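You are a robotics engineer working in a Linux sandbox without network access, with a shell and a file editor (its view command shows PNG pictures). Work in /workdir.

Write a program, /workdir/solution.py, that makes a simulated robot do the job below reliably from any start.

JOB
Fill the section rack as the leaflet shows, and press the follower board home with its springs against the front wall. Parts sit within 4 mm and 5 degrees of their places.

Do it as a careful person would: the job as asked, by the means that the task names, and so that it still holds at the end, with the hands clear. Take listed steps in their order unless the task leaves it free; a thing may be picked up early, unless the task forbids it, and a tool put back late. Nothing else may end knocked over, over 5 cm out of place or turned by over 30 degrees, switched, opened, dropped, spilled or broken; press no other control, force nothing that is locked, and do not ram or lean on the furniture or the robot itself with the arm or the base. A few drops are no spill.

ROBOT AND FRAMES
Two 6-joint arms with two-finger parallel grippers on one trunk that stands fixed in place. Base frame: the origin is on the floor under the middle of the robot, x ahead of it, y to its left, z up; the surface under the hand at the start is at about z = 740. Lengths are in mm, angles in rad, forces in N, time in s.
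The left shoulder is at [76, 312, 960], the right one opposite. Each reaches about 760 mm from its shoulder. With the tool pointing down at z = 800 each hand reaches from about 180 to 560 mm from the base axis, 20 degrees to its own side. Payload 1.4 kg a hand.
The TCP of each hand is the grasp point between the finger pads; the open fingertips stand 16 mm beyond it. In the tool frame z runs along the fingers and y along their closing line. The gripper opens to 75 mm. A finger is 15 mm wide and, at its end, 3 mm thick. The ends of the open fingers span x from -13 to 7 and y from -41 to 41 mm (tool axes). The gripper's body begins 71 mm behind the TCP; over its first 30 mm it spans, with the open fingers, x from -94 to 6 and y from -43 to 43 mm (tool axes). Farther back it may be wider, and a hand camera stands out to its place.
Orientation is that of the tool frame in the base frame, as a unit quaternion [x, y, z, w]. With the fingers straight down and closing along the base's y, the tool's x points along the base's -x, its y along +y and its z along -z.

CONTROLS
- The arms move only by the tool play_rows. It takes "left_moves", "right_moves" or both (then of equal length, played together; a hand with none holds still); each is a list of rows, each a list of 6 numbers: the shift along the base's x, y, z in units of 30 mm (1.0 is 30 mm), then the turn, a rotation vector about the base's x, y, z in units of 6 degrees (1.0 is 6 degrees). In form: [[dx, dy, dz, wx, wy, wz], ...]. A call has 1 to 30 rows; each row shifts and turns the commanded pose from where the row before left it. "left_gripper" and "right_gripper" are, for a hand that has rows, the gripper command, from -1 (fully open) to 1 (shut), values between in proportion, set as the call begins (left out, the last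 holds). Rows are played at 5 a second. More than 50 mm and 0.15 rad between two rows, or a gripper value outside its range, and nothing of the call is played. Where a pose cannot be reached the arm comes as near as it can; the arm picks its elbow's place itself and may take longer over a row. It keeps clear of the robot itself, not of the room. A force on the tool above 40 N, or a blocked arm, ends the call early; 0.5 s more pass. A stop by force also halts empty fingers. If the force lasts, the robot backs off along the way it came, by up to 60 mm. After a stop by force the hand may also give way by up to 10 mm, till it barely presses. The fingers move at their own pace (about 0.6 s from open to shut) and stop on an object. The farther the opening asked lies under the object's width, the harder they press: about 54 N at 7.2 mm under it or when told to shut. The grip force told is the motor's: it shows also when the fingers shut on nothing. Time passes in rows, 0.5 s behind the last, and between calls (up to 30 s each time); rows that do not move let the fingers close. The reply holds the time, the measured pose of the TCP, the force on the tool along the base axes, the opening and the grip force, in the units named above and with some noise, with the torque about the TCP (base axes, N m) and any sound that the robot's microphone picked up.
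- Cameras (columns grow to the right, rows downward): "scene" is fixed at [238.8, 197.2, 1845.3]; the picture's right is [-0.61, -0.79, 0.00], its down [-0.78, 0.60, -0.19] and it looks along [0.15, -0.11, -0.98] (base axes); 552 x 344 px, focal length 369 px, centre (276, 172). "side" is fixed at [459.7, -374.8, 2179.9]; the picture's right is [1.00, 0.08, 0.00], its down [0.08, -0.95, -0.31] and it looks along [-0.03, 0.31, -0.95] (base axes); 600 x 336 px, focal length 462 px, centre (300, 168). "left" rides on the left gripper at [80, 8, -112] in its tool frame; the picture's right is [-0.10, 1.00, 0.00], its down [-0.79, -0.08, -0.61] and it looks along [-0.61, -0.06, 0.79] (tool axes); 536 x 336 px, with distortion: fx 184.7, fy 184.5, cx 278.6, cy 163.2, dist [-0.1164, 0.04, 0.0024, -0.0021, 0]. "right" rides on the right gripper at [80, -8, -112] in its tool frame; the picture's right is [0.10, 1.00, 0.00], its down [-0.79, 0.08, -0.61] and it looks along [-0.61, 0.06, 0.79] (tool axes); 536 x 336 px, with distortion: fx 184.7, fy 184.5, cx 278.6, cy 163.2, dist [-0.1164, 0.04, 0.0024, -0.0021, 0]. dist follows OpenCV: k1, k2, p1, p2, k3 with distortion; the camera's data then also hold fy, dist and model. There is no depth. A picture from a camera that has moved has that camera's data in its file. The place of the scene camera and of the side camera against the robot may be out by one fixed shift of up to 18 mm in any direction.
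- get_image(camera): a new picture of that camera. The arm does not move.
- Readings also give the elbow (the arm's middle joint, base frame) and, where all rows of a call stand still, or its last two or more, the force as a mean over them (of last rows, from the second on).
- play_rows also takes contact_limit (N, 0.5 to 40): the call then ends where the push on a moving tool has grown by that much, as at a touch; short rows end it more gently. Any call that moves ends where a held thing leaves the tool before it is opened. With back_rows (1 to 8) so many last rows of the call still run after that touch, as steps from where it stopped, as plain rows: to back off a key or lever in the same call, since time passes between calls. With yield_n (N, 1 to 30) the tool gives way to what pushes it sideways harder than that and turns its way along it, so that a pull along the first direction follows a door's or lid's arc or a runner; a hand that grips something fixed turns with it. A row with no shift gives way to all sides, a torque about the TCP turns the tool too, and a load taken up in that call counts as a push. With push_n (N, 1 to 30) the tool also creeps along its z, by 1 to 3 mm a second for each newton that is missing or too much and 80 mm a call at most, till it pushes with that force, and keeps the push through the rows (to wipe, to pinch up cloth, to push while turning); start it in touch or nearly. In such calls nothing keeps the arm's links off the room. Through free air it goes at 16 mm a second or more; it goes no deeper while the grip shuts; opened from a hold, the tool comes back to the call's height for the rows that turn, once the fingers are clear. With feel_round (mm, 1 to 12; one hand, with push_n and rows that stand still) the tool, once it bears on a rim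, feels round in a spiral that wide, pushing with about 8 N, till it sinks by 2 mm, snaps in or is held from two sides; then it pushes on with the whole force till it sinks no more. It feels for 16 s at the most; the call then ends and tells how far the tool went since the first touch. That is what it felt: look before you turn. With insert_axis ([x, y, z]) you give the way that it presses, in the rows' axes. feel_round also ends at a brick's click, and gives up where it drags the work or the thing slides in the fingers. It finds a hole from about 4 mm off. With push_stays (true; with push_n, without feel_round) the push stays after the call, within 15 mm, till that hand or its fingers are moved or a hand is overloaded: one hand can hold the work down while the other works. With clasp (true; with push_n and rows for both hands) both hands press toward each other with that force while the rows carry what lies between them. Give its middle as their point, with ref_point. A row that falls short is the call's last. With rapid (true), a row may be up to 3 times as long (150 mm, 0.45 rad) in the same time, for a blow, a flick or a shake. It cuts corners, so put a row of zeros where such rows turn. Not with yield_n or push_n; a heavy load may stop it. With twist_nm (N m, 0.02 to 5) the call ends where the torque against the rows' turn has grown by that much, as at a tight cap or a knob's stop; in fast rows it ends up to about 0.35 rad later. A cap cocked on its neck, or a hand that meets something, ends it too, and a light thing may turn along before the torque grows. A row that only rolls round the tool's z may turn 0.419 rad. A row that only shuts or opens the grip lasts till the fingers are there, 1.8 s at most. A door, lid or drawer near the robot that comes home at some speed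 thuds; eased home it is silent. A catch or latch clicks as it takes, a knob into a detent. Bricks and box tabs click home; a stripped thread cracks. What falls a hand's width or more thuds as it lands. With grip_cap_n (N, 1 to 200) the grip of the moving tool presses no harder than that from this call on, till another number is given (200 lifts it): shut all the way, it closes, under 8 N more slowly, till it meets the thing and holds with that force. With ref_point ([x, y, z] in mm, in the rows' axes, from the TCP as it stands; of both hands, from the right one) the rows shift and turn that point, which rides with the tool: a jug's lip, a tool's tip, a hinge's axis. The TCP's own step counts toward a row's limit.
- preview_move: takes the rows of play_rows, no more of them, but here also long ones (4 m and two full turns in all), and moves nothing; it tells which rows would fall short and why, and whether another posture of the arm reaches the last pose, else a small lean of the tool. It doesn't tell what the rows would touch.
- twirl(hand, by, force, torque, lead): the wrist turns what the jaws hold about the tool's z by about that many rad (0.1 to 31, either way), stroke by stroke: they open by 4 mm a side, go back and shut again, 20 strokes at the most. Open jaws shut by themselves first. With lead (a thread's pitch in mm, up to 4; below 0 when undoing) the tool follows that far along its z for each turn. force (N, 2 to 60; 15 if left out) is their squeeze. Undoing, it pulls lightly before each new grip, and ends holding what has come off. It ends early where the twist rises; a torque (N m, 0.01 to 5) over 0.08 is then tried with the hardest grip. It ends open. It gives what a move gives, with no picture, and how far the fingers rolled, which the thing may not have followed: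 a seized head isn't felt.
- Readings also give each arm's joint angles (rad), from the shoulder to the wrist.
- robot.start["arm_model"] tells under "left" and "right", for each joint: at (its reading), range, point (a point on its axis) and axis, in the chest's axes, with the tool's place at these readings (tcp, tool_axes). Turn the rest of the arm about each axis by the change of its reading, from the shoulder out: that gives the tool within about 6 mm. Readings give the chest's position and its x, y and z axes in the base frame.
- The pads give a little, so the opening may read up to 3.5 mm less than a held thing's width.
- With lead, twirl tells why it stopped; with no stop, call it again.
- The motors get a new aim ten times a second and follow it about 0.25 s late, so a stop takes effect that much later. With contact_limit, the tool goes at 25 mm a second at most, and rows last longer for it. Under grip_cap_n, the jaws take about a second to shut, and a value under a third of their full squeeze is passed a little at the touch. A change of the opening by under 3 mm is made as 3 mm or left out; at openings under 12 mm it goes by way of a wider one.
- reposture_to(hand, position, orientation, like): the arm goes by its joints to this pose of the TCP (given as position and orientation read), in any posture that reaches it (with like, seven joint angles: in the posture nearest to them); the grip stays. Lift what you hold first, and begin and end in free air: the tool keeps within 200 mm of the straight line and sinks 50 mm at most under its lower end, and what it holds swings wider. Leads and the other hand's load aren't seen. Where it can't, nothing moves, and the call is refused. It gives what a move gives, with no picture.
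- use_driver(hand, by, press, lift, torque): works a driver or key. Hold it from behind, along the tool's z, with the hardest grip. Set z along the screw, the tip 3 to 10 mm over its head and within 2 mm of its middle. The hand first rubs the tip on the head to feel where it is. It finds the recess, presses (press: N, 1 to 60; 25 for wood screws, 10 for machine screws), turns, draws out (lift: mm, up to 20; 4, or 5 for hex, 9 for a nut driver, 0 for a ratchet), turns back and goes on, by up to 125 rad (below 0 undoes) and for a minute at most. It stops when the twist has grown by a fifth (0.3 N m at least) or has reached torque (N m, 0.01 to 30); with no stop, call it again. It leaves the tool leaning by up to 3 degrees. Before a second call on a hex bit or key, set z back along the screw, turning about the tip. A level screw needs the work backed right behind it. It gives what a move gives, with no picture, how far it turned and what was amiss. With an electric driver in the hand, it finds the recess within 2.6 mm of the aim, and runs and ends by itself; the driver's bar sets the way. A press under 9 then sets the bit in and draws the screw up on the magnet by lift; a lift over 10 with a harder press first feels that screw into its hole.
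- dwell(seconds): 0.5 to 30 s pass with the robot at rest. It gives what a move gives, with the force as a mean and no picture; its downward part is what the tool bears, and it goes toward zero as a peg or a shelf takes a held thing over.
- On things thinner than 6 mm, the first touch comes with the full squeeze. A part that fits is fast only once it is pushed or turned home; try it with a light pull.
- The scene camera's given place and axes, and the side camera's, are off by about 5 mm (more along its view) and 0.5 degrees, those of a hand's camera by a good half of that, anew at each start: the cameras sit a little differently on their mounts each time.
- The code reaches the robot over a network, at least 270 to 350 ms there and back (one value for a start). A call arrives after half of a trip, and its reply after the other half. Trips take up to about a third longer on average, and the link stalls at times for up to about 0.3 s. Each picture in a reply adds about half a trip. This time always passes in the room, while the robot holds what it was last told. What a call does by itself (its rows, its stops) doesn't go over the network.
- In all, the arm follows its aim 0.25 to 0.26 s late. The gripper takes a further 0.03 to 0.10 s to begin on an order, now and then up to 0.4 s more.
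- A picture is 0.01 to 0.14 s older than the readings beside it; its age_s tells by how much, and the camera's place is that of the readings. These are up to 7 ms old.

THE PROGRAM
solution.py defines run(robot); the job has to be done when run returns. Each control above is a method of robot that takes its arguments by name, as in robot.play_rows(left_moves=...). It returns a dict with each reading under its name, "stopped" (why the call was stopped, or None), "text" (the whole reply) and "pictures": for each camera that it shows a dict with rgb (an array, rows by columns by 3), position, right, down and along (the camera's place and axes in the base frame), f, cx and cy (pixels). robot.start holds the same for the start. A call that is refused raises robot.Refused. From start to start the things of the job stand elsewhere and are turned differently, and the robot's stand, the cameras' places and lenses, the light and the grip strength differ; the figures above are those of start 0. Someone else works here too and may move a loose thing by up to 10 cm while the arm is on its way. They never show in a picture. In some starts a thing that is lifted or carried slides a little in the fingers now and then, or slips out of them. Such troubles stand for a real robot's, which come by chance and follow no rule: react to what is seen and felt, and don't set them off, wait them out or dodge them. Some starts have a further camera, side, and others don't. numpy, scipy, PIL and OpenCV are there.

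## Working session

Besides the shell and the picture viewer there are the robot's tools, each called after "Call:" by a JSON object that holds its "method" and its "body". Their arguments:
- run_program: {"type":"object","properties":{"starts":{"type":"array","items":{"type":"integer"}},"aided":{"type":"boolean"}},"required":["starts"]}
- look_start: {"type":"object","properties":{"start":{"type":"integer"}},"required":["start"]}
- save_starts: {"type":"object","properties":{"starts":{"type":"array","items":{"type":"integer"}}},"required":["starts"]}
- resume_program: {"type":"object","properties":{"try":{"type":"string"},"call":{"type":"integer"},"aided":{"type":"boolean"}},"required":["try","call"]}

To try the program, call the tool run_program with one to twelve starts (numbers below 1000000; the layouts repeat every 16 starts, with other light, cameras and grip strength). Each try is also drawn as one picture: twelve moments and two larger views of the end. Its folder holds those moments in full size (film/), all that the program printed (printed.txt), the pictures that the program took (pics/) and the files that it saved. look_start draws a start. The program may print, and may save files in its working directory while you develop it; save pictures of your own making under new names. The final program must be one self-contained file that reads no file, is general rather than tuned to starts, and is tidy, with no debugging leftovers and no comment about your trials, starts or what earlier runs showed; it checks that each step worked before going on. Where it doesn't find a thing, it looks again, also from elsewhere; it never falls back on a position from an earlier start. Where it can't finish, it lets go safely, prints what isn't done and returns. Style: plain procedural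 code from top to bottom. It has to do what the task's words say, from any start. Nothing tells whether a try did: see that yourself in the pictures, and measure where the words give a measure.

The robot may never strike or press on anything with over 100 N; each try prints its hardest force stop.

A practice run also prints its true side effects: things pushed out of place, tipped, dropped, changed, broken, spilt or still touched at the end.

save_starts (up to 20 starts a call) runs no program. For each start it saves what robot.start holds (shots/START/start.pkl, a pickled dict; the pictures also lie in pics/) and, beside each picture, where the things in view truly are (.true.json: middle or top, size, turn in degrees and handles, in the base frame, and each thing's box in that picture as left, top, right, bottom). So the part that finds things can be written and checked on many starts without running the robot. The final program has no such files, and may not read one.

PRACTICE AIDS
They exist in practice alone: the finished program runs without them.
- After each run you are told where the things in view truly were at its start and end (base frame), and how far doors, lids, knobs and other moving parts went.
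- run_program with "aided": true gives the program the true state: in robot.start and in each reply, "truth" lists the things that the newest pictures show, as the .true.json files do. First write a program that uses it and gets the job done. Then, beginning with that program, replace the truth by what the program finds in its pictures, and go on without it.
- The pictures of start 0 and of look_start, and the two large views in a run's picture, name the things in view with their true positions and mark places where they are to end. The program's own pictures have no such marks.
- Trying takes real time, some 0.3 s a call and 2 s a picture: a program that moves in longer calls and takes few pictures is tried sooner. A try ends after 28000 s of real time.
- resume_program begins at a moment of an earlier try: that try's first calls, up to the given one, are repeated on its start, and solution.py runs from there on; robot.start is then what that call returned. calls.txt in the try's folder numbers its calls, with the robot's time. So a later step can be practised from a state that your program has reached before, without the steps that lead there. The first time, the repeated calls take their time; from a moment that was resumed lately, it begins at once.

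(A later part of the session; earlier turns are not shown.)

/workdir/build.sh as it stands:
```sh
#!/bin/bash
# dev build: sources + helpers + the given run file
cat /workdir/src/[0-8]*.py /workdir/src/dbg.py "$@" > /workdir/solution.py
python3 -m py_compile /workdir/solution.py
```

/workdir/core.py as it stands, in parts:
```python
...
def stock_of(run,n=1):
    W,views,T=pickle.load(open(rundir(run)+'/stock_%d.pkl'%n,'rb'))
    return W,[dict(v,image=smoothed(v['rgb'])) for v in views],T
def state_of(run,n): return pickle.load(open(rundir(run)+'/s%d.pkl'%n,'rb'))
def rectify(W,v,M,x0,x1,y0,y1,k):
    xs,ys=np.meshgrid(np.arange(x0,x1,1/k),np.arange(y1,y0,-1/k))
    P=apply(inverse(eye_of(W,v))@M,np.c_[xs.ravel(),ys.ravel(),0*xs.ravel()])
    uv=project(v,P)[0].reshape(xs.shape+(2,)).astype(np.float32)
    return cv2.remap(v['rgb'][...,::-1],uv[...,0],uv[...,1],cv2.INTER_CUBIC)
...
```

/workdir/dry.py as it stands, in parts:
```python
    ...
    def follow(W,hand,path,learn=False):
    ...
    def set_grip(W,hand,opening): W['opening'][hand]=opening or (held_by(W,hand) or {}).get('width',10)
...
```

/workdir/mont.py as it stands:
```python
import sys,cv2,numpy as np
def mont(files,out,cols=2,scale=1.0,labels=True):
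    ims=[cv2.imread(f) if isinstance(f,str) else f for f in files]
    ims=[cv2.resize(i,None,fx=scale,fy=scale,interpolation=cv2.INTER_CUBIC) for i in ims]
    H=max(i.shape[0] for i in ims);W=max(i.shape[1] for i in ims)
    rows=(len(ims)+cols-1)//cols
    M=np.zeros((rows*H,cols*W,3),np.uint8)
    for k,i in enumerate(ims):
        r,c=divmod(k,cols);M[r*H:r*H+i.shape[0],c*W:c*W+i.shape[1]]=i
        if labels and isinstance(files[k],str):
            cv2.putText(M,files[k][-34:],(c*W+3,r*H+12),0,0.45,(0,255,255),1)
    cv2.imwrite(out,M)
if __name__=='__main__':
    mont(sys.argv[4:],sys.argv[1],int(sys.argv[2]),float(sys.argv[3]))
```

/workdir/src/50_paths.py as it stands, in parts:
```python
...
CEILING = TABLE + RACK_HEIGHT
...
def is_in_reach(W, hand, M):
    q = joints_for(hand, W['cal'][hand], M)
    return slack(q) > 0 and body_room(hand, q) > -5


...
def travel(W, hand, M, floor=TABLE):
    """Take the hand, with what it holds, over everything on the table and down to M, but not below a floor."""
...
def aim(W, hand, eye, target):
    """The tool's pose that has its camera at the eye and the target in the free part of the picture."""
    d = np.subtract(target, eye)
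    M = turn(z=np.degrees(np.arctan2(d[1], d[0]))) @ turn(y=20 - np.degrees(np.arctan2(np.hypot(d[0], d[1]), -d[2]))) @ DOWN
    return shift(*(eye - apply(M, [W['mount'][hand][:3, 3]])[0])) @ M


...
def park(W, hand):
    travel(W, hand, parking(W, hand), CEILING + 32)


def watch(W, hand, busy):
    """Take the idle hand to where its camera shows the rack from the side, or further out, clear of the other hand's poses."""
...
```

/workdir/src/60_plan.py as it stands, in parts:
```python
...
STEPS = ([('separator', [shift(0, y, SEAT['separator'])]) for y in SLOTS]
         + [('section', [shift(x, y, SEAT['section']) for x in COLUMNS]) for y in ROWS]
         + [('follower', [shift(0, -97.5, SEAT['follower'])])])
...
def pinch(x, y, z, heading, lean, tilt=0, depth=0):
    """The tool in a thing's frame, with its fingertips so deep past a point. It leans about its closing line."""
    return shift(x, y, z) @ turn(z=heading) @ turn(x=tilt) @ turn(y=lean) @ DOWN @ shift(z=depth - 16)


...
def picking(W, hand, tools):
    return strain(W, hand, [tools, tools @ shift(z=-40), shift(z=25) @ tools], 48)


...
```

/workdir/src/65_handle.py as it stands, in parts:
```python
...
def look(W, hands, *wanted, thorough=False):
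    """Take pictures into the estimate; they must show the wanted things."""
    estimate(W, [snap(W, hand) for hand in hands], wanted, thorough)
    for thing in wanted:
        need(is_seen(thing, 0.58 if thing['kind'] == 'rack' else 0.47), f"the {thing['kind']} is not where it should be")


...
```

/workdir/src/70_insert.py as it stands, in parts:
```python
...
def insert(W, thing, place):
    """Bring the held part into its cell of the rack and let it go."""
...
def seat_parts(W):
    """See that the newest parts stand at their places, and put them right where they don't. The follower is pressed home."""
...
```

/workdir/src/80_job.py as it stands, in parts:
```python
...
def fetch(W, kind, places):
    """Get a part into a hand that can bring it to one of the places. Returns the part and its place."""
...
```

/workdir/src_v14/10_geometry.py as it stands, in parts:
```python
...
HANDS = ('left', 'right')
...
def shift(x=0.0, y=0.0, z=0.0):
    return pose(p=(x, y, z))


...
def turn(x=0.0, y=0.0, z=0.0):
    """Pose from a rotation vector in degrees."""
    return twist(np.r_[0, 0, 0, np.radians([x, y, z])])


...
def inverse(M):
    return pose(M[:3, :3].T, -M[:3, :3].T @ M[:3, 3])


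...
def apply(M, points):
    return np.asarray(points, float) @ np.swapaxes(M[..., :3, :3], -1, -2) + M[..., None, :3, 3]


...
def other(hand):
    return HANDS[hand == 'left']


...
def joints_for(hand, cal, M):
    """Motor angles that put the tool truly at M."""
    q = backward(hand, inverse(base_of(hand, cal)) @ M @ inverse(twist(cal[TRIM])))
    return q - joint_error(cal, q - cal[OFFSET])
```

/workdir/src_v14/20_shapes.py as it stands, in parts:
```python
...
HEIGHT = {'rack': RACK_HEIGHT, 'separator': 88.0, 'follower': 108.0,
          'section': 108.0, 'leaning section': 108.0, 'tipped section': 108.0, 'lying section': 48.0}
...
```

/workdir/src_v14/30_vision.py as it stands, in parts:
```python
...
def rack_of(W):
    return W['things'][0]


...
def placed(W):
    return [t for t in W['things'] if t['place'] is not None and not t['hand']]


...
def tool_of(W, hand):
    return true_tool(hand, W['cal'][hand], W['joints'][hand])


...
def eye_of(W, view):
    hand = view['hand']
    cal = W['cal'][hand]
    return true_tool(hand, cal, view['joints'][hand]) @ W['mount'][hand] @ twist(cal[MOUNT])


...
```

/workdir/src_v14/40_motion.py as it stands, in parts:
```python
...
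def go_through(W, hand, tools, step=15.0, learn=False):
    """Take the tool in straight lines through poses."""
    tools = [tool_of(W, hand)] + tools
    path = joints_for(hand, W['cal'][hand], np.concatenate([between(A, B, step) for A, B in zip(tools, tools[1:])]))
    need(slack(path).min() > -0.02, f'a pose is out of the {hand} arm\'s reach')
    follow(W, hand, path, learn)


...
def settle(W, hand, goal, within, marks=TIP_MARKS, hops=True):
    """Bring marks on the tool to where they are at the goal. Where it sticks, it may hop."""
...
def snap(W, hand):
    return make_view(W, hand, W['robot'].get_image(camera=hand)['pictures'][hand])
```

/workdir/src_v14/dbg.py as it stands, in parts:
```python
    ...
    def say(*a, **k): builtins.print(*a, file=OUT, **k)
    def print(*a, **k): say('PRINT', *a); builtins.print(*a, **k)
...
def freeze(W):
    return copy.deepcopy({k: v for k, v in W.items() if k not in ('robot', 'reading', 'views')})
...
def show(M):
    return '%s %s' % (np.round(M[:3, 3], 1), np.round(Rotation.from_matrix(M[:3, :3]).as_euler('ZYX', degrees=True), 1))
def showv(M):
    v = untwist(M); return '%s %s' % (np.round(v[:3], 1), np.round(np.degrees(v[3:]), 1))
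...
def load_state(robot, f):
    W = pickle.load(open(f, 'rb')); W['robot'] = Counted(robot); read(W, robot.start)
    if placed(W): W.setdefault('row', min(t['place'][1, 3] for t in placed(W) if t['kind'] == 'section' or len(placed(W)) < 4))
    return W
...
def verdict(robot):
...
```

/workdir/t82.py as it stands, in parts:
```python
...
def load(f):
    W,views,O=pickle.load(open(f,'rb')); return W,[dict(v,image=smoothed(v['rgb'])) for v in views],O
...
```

```bash
cd /workdir; cat runs/073_start222/out.txt | cut -c1-260
```

```text
/workdir/runs/068_start222/s15.pkl
    1 run       74/87 c [  0.7 -96.7  59.7] z 4.8..6.5 rot [-0.4  0.4  0.1] T [  -0.4 -102.1   61. ] tilt 0 foot 7 R 400 -49 -92
    2 run       73/87 c [  0.9 -96.7  59.5] z 4.7..6.4 rot [-0.5  0.4  0.1] T [  -0.4 -102.1   61. ] tilt 0 foot 7 R 400 -49 -92
right [300.  -48.2 869.8] [-92.1   0.4 179.5] [ 50.  29.  91.  61.  87. -38.]
0 [ 0.   0.2 -1.1] [ 0.  -0.1 -0. ] [0.2, -0.8, -0.6] [] [('stopped', None), ('t', 1268.3)]
5 [-0.1  0.1  1.7] [ 0.2 -0.1  0. ] [-0.1, -0.1, 4.1] [] [('stopped', None), ('t', 1270.1)]
10 [-0.2  0.1  1.9] [ 0.2 -0.1 -0.1] [0.0, 0.9, 5.6] [] [('stopped', None), ('t', 1271.9)]
15 [-0.3 -0.1  2.2] [ 0.2 -0.1 -0.1] [0.4, 1.1, 8.4] [] [('stopped', None), ('t', 1273.7)]
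20 [-0.3 -0.   2.4] [ 0.3 -0.2 -0. ] [-1.2, 0.0, 9.9] [] [('stopped', None), ('t', 1275.6)]
25 [ 0.3 -0.6  3. ] [ 0.5 -0.2  0. ] [-2.0, 0.9, 12.0] [] [('stopped', None), ('t', 1277.4)]
  !! play_rows None ["right joints allow a turn about the tool's z of: [2.793, -1.396]", 'heard: snap'] [array([ 50.,  28.,  94.,  58.,  88., -39.])]
30 [-0.5  0.5  3.6] [ 0.7 -0.3 -0.2] [-1.3, 1.5, 14.5] ['heard'] [('stopped', None), ('t', 1279.3), ('heard', 'snap')]
t: 1279.3
left_position: [259.9, 176.4, 1044.1]
left_orientation: [0.471, 0.789, -0.174, 0.355]
left_wrist_force: [0.0, -0.7, -0.6]
left_wrist_torque: [-0.02, 0.0, -0.04]
left_gripper_width: 74.9
left_grasp_force: 0.0
left_joint angles: [0.325, -0.62, 0.0, 2.14, 0.929, 1.103, -0.581]
left_elbow: [-65.8, 342.0, 1175.1]
right_position: [302.3, -46.0, 869.8]
right_orientation: [-0.697, 0.717, 0.021, -0.002]
right_wrist_force: [-1.3, 1.5, 14.5]
right_wrist_torque: [-0.04, 0.01, 0.05]
right_gripper_width: 0.0
right_grasp_force: 34.8
right_joint angles: [0.867, 0.497, 0.0, 1.642, 1.004, 1.529, -0.675]
right_elbow: [154.0, -189.2, 1192.0]
right joints allow a turn about the tool's z of: [2.793, -1.396]
chest position: [-0.3, -0.2, 960.1]
chest axes: [[1.0, 0.0, 0.0002], [0.0, 1.0, 0.0], [-0.0002, 0.0, 1.0]]
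heard: snap
    3 run       73/88 c [  1.  -96.7  59.3] z 4.4..6.2 rot [-0.5  0.4  0.1] T [  -0.4 -102.1   60. ] tilt 0 foot 6 R 400 -49 -92
VERDICT [1.3 0.  0. ] [1, 0, 1, 0, 1, 1, 1, 0, 1, 0, 1, 0]
```

```bash
cd /workdir; ls -t v | tail -n 40 | tr '\n' ' '; ls pics | head; grep -l -i "leaflet" *.py | head; grep -a "STATE s[4-7] " runs/068_start222/out.txt; ls runs/072_start261/pics | head -30 | tr '\n' ' '
```

```text
odd_044_start141_12.pkl odd_050_start146_14.pkl odd_050_start146_18.pkl odd_044_start140_28.pkl odd_044_start143_39.pkl odd_044_start140_16.pkl odd_044_start139_10.pkl odd_044_start138_32.pkl odd_044_start138_15.pkl odd_044_start137_27.pkl odd_044_start138_9.pkl odd_044_start137_18.pkl odd_044_start137_12.pkl odd_044_start136_20.pkl odd_044_start136_8.pkl odd_043_start131_11.pkl odd_041_start120_16.pkl m.png a.txt b.txt W63.pkl W55.pkl W62.pkl W54.pkl W53.pkl W61.pkl W52.pkl W60.pkl W51.pkl W59.pkl W50.pkl W58.pkl W49.pkl W57.pkl W48.pkl W56.pkl layouts.png o1 o2 b.jpg solution.py
solution_base052.py
solution_v13.py
solution_v14.py
STATE s4 t 222.2 calls 87
STATE s5 t 312.1 calls 133
STATE s6 t 432.6 calls 192
STATE s7 t 532.0 calls 232
000_left.json 000_left.png 000_right.json 000_right.png 000_scene.json 000_scene.png 000_side.json 000_side.png 009_left.json 009_left.png 012_left.json 012_left.png 014_left.json 014_left.png 017_left.json 017_left.png 019_left.json 019_left.png 022_left.json 022_left.png 025_left.json 025_left.png 027_left.json 027_left.png 030_left.json 030_left.png 035_right.json 035_right.png 038_right.json 038_right.png 
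```

View /workdir/runs/073_start222/film.png

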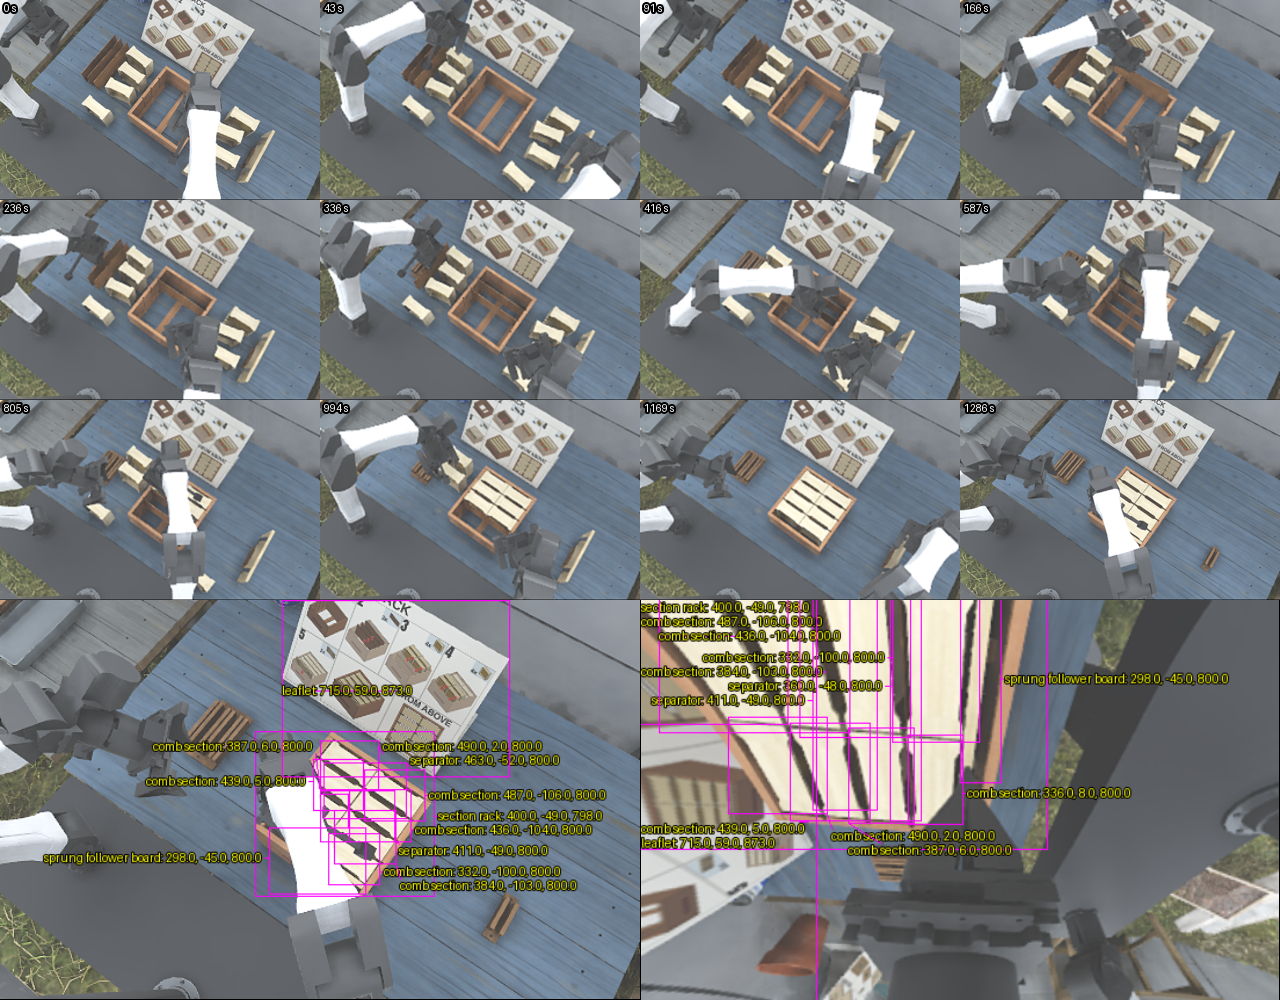

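```bash
cd /workdir; cat > ex/r23.py <<'E'

def probe(W, thing, x=0):
        rack, top = rack_of(W)['pose'], HEIGHT[thing['kind']]
        pushes = np.array([pinch(x, 0, top, heading, lean) @ shift(x=-2) for heading in ((90, -90) if thing['kind'] == 'separator' else (0, 180)) for lean in (0,)])
        costs = {hand: 10 * (1 + pushes[:, 2, 2]) + picking(W, hand, thing['pose'] @ pushes) for hand in HANDS}
        hand = min(HANDS, key=lambda hand: costs[hand].min() + np.linalg.norm(tool_of(W, hand)[:3, 3] - rack[:3, 3]) / 50)
        at = thing['pose'] @ pushes[costs[hand].argmin()]
        watch(W, other(hand), [tool_of(W, hand), shift(z=40) @ at, at])
        travel(W, hand, shift(z=25) @ at)
        set_grip(W, hand, 0)
        look(W, HANDS, rack_of(W), thing)
        at = thing['pose'] @ pushes[costs[hand].argmin()]
        settle(W, hand, shift(z=6) @ at, 1.2)
        say(thing['kind'], hand, show(at), np.degrees(W['joints'][hand]).round())
        for d in range(0, 91, 10):
            follow(W, hand, [joints_for(hand, W['cal'][hand], shift(z=-d) @ at)])
            r = W['reading']
            say(d, showv(inverse(at) @ tool_of(W, hand)), r[hand + '_wrist_force'], r.get('heard'))
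            if r.get('heard') or r[hand + '_wrist_force'][2] > 28 or (inverse(at) @ tool_of(W, hand))[2, 3] > 10: break
        go_through(W, hand, [shift(z=45) @ at], 6)
        look(W, HANDS, rack_of(W), thing)
        set_grip(W, hand, 75)
def run(robot):
    W = load_state(robot, '/workdir/runs/068_start222/s6.pkl')
    try:
        park(W, 'right'); park(W, 'left')
        for k, (eye, target) in enumerate((((560, 130, 960), (715, 140, 900)), ((560, 30, 960), (715, 30, 900)), ((560, 130, 930), (715, 140, 830)), ((540, 60, 940), (715, 59, 870)))):
            M = aim(W, 'left', eye, target)
            if is_in_reach(W, 'left', M):
                travel(W, 'left', M, CEILING + 20); v = snap(W, 'left')
                pickle.dump((freeze(W), {k: x for k, x in v.items() if k not in ('image', 'slopes')}, W['truth']), open('leaf%d.pkl' % k, 'wb'))
        park(W, 'left')
        for t in placed(W)[::-1]: probe(W, t)
        kind, places = STEPS[3]
        thing, place = fetch(W, kind, places); insert(W, thing, place); seat_parts(W)
        probe(W, thing)
    except Exception: say(traceback.format_exc()[-900:])
    verdict(robot)
E
./build.sh ex/r23.py
```

```text
(no output)
```

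Call:
{"method": "resume_program", "body": {"try": "068_start222", "call": 192, "aided": true}}

```text
start 222: the program ran to its end; ended at 550 s after 49 calls; force stops 0; side effects: none; picture: runs/074_start222/film.png
truly, at the start (base frame, mm): section rack middle [400.0, -49.0, 798.0], turned -92.0 degrees; separator middle [425.0, 339.0, 792.0], turned 0.0 degrees; separator middle [425.0, 306.0, 792.0], turned 0.0 degrees; separator middle [425.0, 271.0, 792.0], turned 0.0 degrees; comb section middle [505.0, 185.0, 794.0], turned -96.0 degrees; comb section middle [517.0, -300.0, 794.0], turned -90.0 degrees; comb section middle [429.0, 167.0, 794.0], turned -94.0 degrees; comb section middle [439.0, -274.0, 794.0], turned -79.0 degrees; comb section middle [350.0, 168.0, 794.0], turned -82.0 degrees; comb section middle [355.0, -303.0, 794.0], turned -86.0 degrees; comb section middle [233.0, 193.0, 794.0], turned -93.0 degrees; comb section middle [241.0, -267.0, 794.0], turned -98.0 degrees; sprung follower board middle [425.0, -404.0, 802.0], turned -180.0 degrees
truly, at the end (base frame, mm): section rack middle [400.0, -49.0, 798.0], turned -92.0 degrees; separator middle [462.0, -52.0, 800.0], turned -92.0 degrees; separator middle [411.0, -48.0, 800.0], turned -92.0 degrees; separator middle [359.0, -47.0, 800.0], turned -92.0 degrees; comb section middle [505.0, 185.0, 794.0], turned -96.0 degrees; comb section middle [517.0, -300.0, 794.0], turned -90.0 degrees; comb section middle [429.0, 167.0, 794.0], turned -94.0 degrees; comb section middle [439.0, -274.0, 794.0], turned -79.0 degrees; comb section middle [350.0, 168.0, 794.0], turned -82.0 degrees; comb section middle [355.0, -303.0, 794.0], turned -86.0 degrees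; comb section middle [233.0, 193.0, 794.0], turned -93.0 degrees; comb section middle [241.0, -267.0, 794.0], turned -98.0 degrees; sprung follower board middle [425.0, -404.0, 802.0], turned -180.0 degrees
```

```bash
cd /workdir; cat runs/074_start222/out.txt | cut -c1-200; ls runs/074_start222/*.pkl; python3 - <<'E'
import sys; sys.path.insert(0,'/workdir')
from core import *
ims=[]
for f in sorted(glob.glob('/workdir/runs/074_start222/leaf*.pkl')):
    W,v,T=pickle.load(open(f,'rb')); L=[t for t in T if t['name']=='leaflet']; print(L[-1:])
    ims.append(cv2.resize(v['rgb'][...,::-1],None,fx=1.8,fy=1.8,interpolation=cv2.INTER_CUBIC))
while len(ims)<4: ims.append(ims[0]*0)
cv2.imwrite('/workdir/v/a.png',np.vstack([np.hstack(ims[:2]),np.hstack(ims[2:])]))
E
```

```text
    1 probe     79/78 c [ -0.1 -40.7  61.5] z 17.5..17.6 rot [ 0.  0. -0.] T [  0.4 -41.   60. ] tilt 0 foot 16 R 400 -49 -92
separator right [357.  -50.1 861.7] [177.8  -0.  180. ] [35. 38. 80. 63. 88. 37.]
0 [ 0.4 -0.3 -0.9] [-0.1 -0.1 -0. ] [-1.1, -0.8, 0.3] None
10 [0.1 0.8 3.7] [-0.1 -0.1 -0.1] [0.1, -0.2, 3.4] None
20 [0.2 1.1 4.2] [-0.3 -0.2 -0.1] [3.7, 1.3, 8.5] None
30 [-0.   1.   4.8] [-0.6 -0.4  0. ] [1.0, 0.7, 12.8] None
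40 [-0.1  1.1  5.4] [-0.7 -0.3  0.1] [1.4, -0.8, 15.7] None
50 [0.1 1.1 5.9] [-1.1 -0.5  0.1] [0.7, -0.2, 18.5] None
60 [0.4 1.5 6.4] [-1.6 -0.6  0.2] [0.9, -2.1, 24.1] None
70 [0.3 1.8 6.8] [-2.1 -0.6  0.2] [-0.2, -3.7, 24.4] None
80 [1.1 1.1 8.9] [-2.2 -0.4  0.2] [0.2, -4.3, 30.1] None
    2 probe     80/80 c [ -0.2 -40.7  61.5] z 17.5..17.6 rot [ 0. -0. -0.] T [ -0.6 -41.   60. ] tilt 0 foot 16 R 400 -49 -92
    3 probe     81/56 c [-0.2 11.4 61. ] z 16.7..17.3 rot [-0.1 -0.2 -0. ] T [-0.4 11.  60. ] tilt 0 foot 16 R 400 -49 -92
separator right [409.3 -52.  861.1] [ 177.9   -0.2 -179.9] [32. 49. 59. 72. 88. 34.]
0 [-0.8  0.6 -1. ] [-0.  -0.1 -0. ] [-0.1, -0.4, -0.7] None
10 [0.4 0.4 3.7] [-0.2  0.1 -0. ] [1.9, 1.9, 5.1] None
20 [0.6 0.6 4.1] [-0.4 -0.2  0.1] [3.3, 1.1, 7.8] None
30 [0.9 0.8 4.9] [-0.9 -0.7 -0.4] [-0.5, -0.6, 9.9] None
40 [1.  1.2 5.4] [-1.  -0.8 -0.4] [-0.6, 0.1, 14.5] None
50 [1.  0.9 5.9] [-1.4 -0.7 -0.2] [1.7, 0.7, 18.5] None
60 [1.1 1.5 6.4] [-1.8 -1.1 -0.2] [0.0, -2.1, 20.1] None
70 [0.1 1.6 6.7] [-2.  -1.3 -0.1] [0.2, -1.6, 22.7] None
80 [0.3 1.8 7.5] [-2.2 -1.3 -0.1] [-0.3, -2.2, 27.1] None
90 [0.3 2.1 8.4] [-2.6 -1.3  0. ] [-2.8, -3.9, 28.0] None
    4 probe     80/61 c [-0.2 11.3 61. ] z 16.7..17.3 rot [-0.1 -0.2 -0. ] T [-1.4 11.  60. ] tilt 0 foot 16 R 400 -49 -92
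TROUBLE a pose is out of the left arm's reach in run>probe>travel
Traceback (most recent call last):
  File "solution.py", line 2429, in run
    for t in placed(W)[::-1]: probe(W, t)
                              ~~~~~^^^^^^
  File "solution.py", line 2405, in probe
    travel(W, hand, shift(z=25) @ at)
    ~~~~~~^^^^^^^^^^^^^^^^^^^^^^^^^^^
  File "solution.py", line 1186, in travel
    need(is_in_reach(W, hand, M), f'a pose is out of the {hand} arm\'s reach')
    ~~~~^^^^^^^^^^^^^^^^^^^^^^^^^^^^^^^^^^^^^^^^^^^^^^^^^^^^^^^^^^^^^^^^^^^^^^
  File "solution.py", line 2319, in <lambda>
    globals()[name] = lambda *a, **k: f(inner, *a, **k)
                                      ~^^^^^^^^^^^^^^^^
  File "solution.py", line 2385, in _
    f(c, why)
    ~^^^^^^^^
  File "solution.py", line 26, in need
    raise Trouble(otherwise)
<run_path>.Trouble: a pose is out of the left arm's reach

VERDICT [380.4   0.   88. ] [1, 1, 1, 176, 174, 163, 170, 167, 180, 161, 190, 380]
runs/074_start222/look_001.pkl
runs/074_start222/look_002.pkl
runs/074_start222/look_003.pkl
runs/074_start222/look_004.pklTraceback (most recent call last):
  File "<stdin>", line 7, in <module>
IndexError: list index out of range
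```

View /workdir/v/a.png

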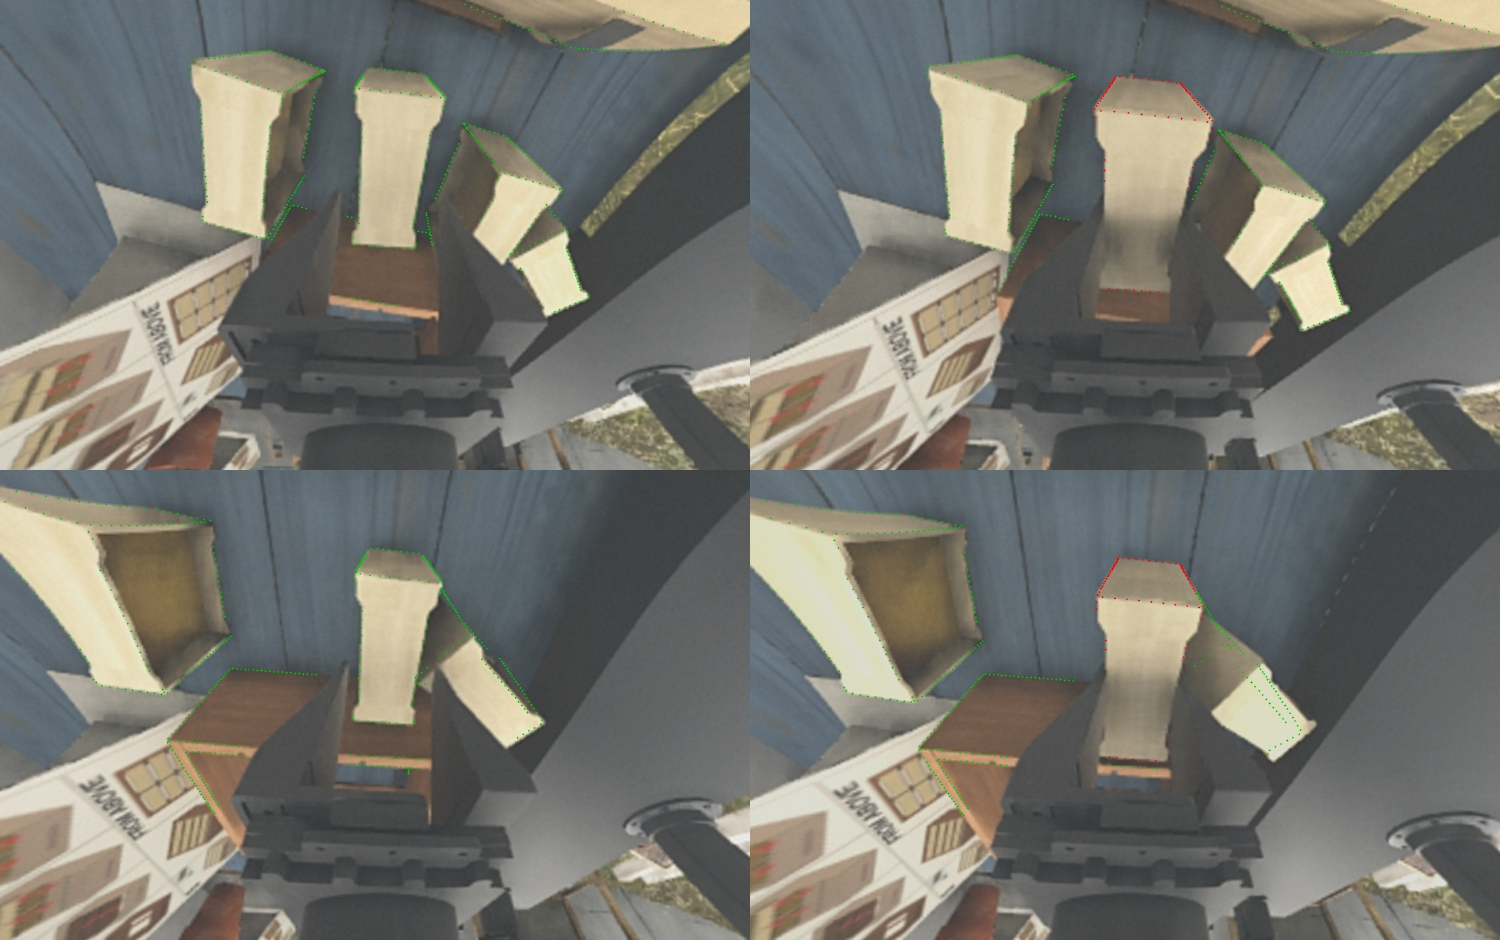

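```bash
cd /workdir; python3 - <<'E'
import sys; sys.path.insert(0,'/workdir')
from core import *
W,views,T=stock_of('072_start261',2); W=state_of('072_start261',2)
L=[t for t in T if t['name']=='leaflet'][0]; print(L)
best=[]
for v in views:
    E=eye_of(W,v); P=apply(inverse(E),[L['centre']])[0]
    best.append((np.linalg.norm(P) if P[2]>0.5*np.linalg.norm(P) else 1e9,v))
best.sort(key=lambda b:b[0]); print([round(b[0]) for b in best])
ims=[]
for d,v in best[:2]:
    M=shift(*L['centre'])@turn(z=L['yaw'])@turn(x=90-L['tilt'])
    ims.append(rectify(W,v,M,-210,210,-150,150,2.6))
cv2.imwrite('/workdir/v/a.png',np.vstack(ims))
E
```

```text
{'name': 'leaflet', 'centre': [641.0, 161.0, 873.0], 'size': [420.0, 193.0, 265.0], 'yaw': -98.0, 'tilt': 0, 'foot_top_z': [740.0, 1005.0]}
[352, 384, 400, 476, 477, 478, 488, 525, 540, 572, 573, 598, 695, 729, 737, 825, 1000000000, 1000000000]
```

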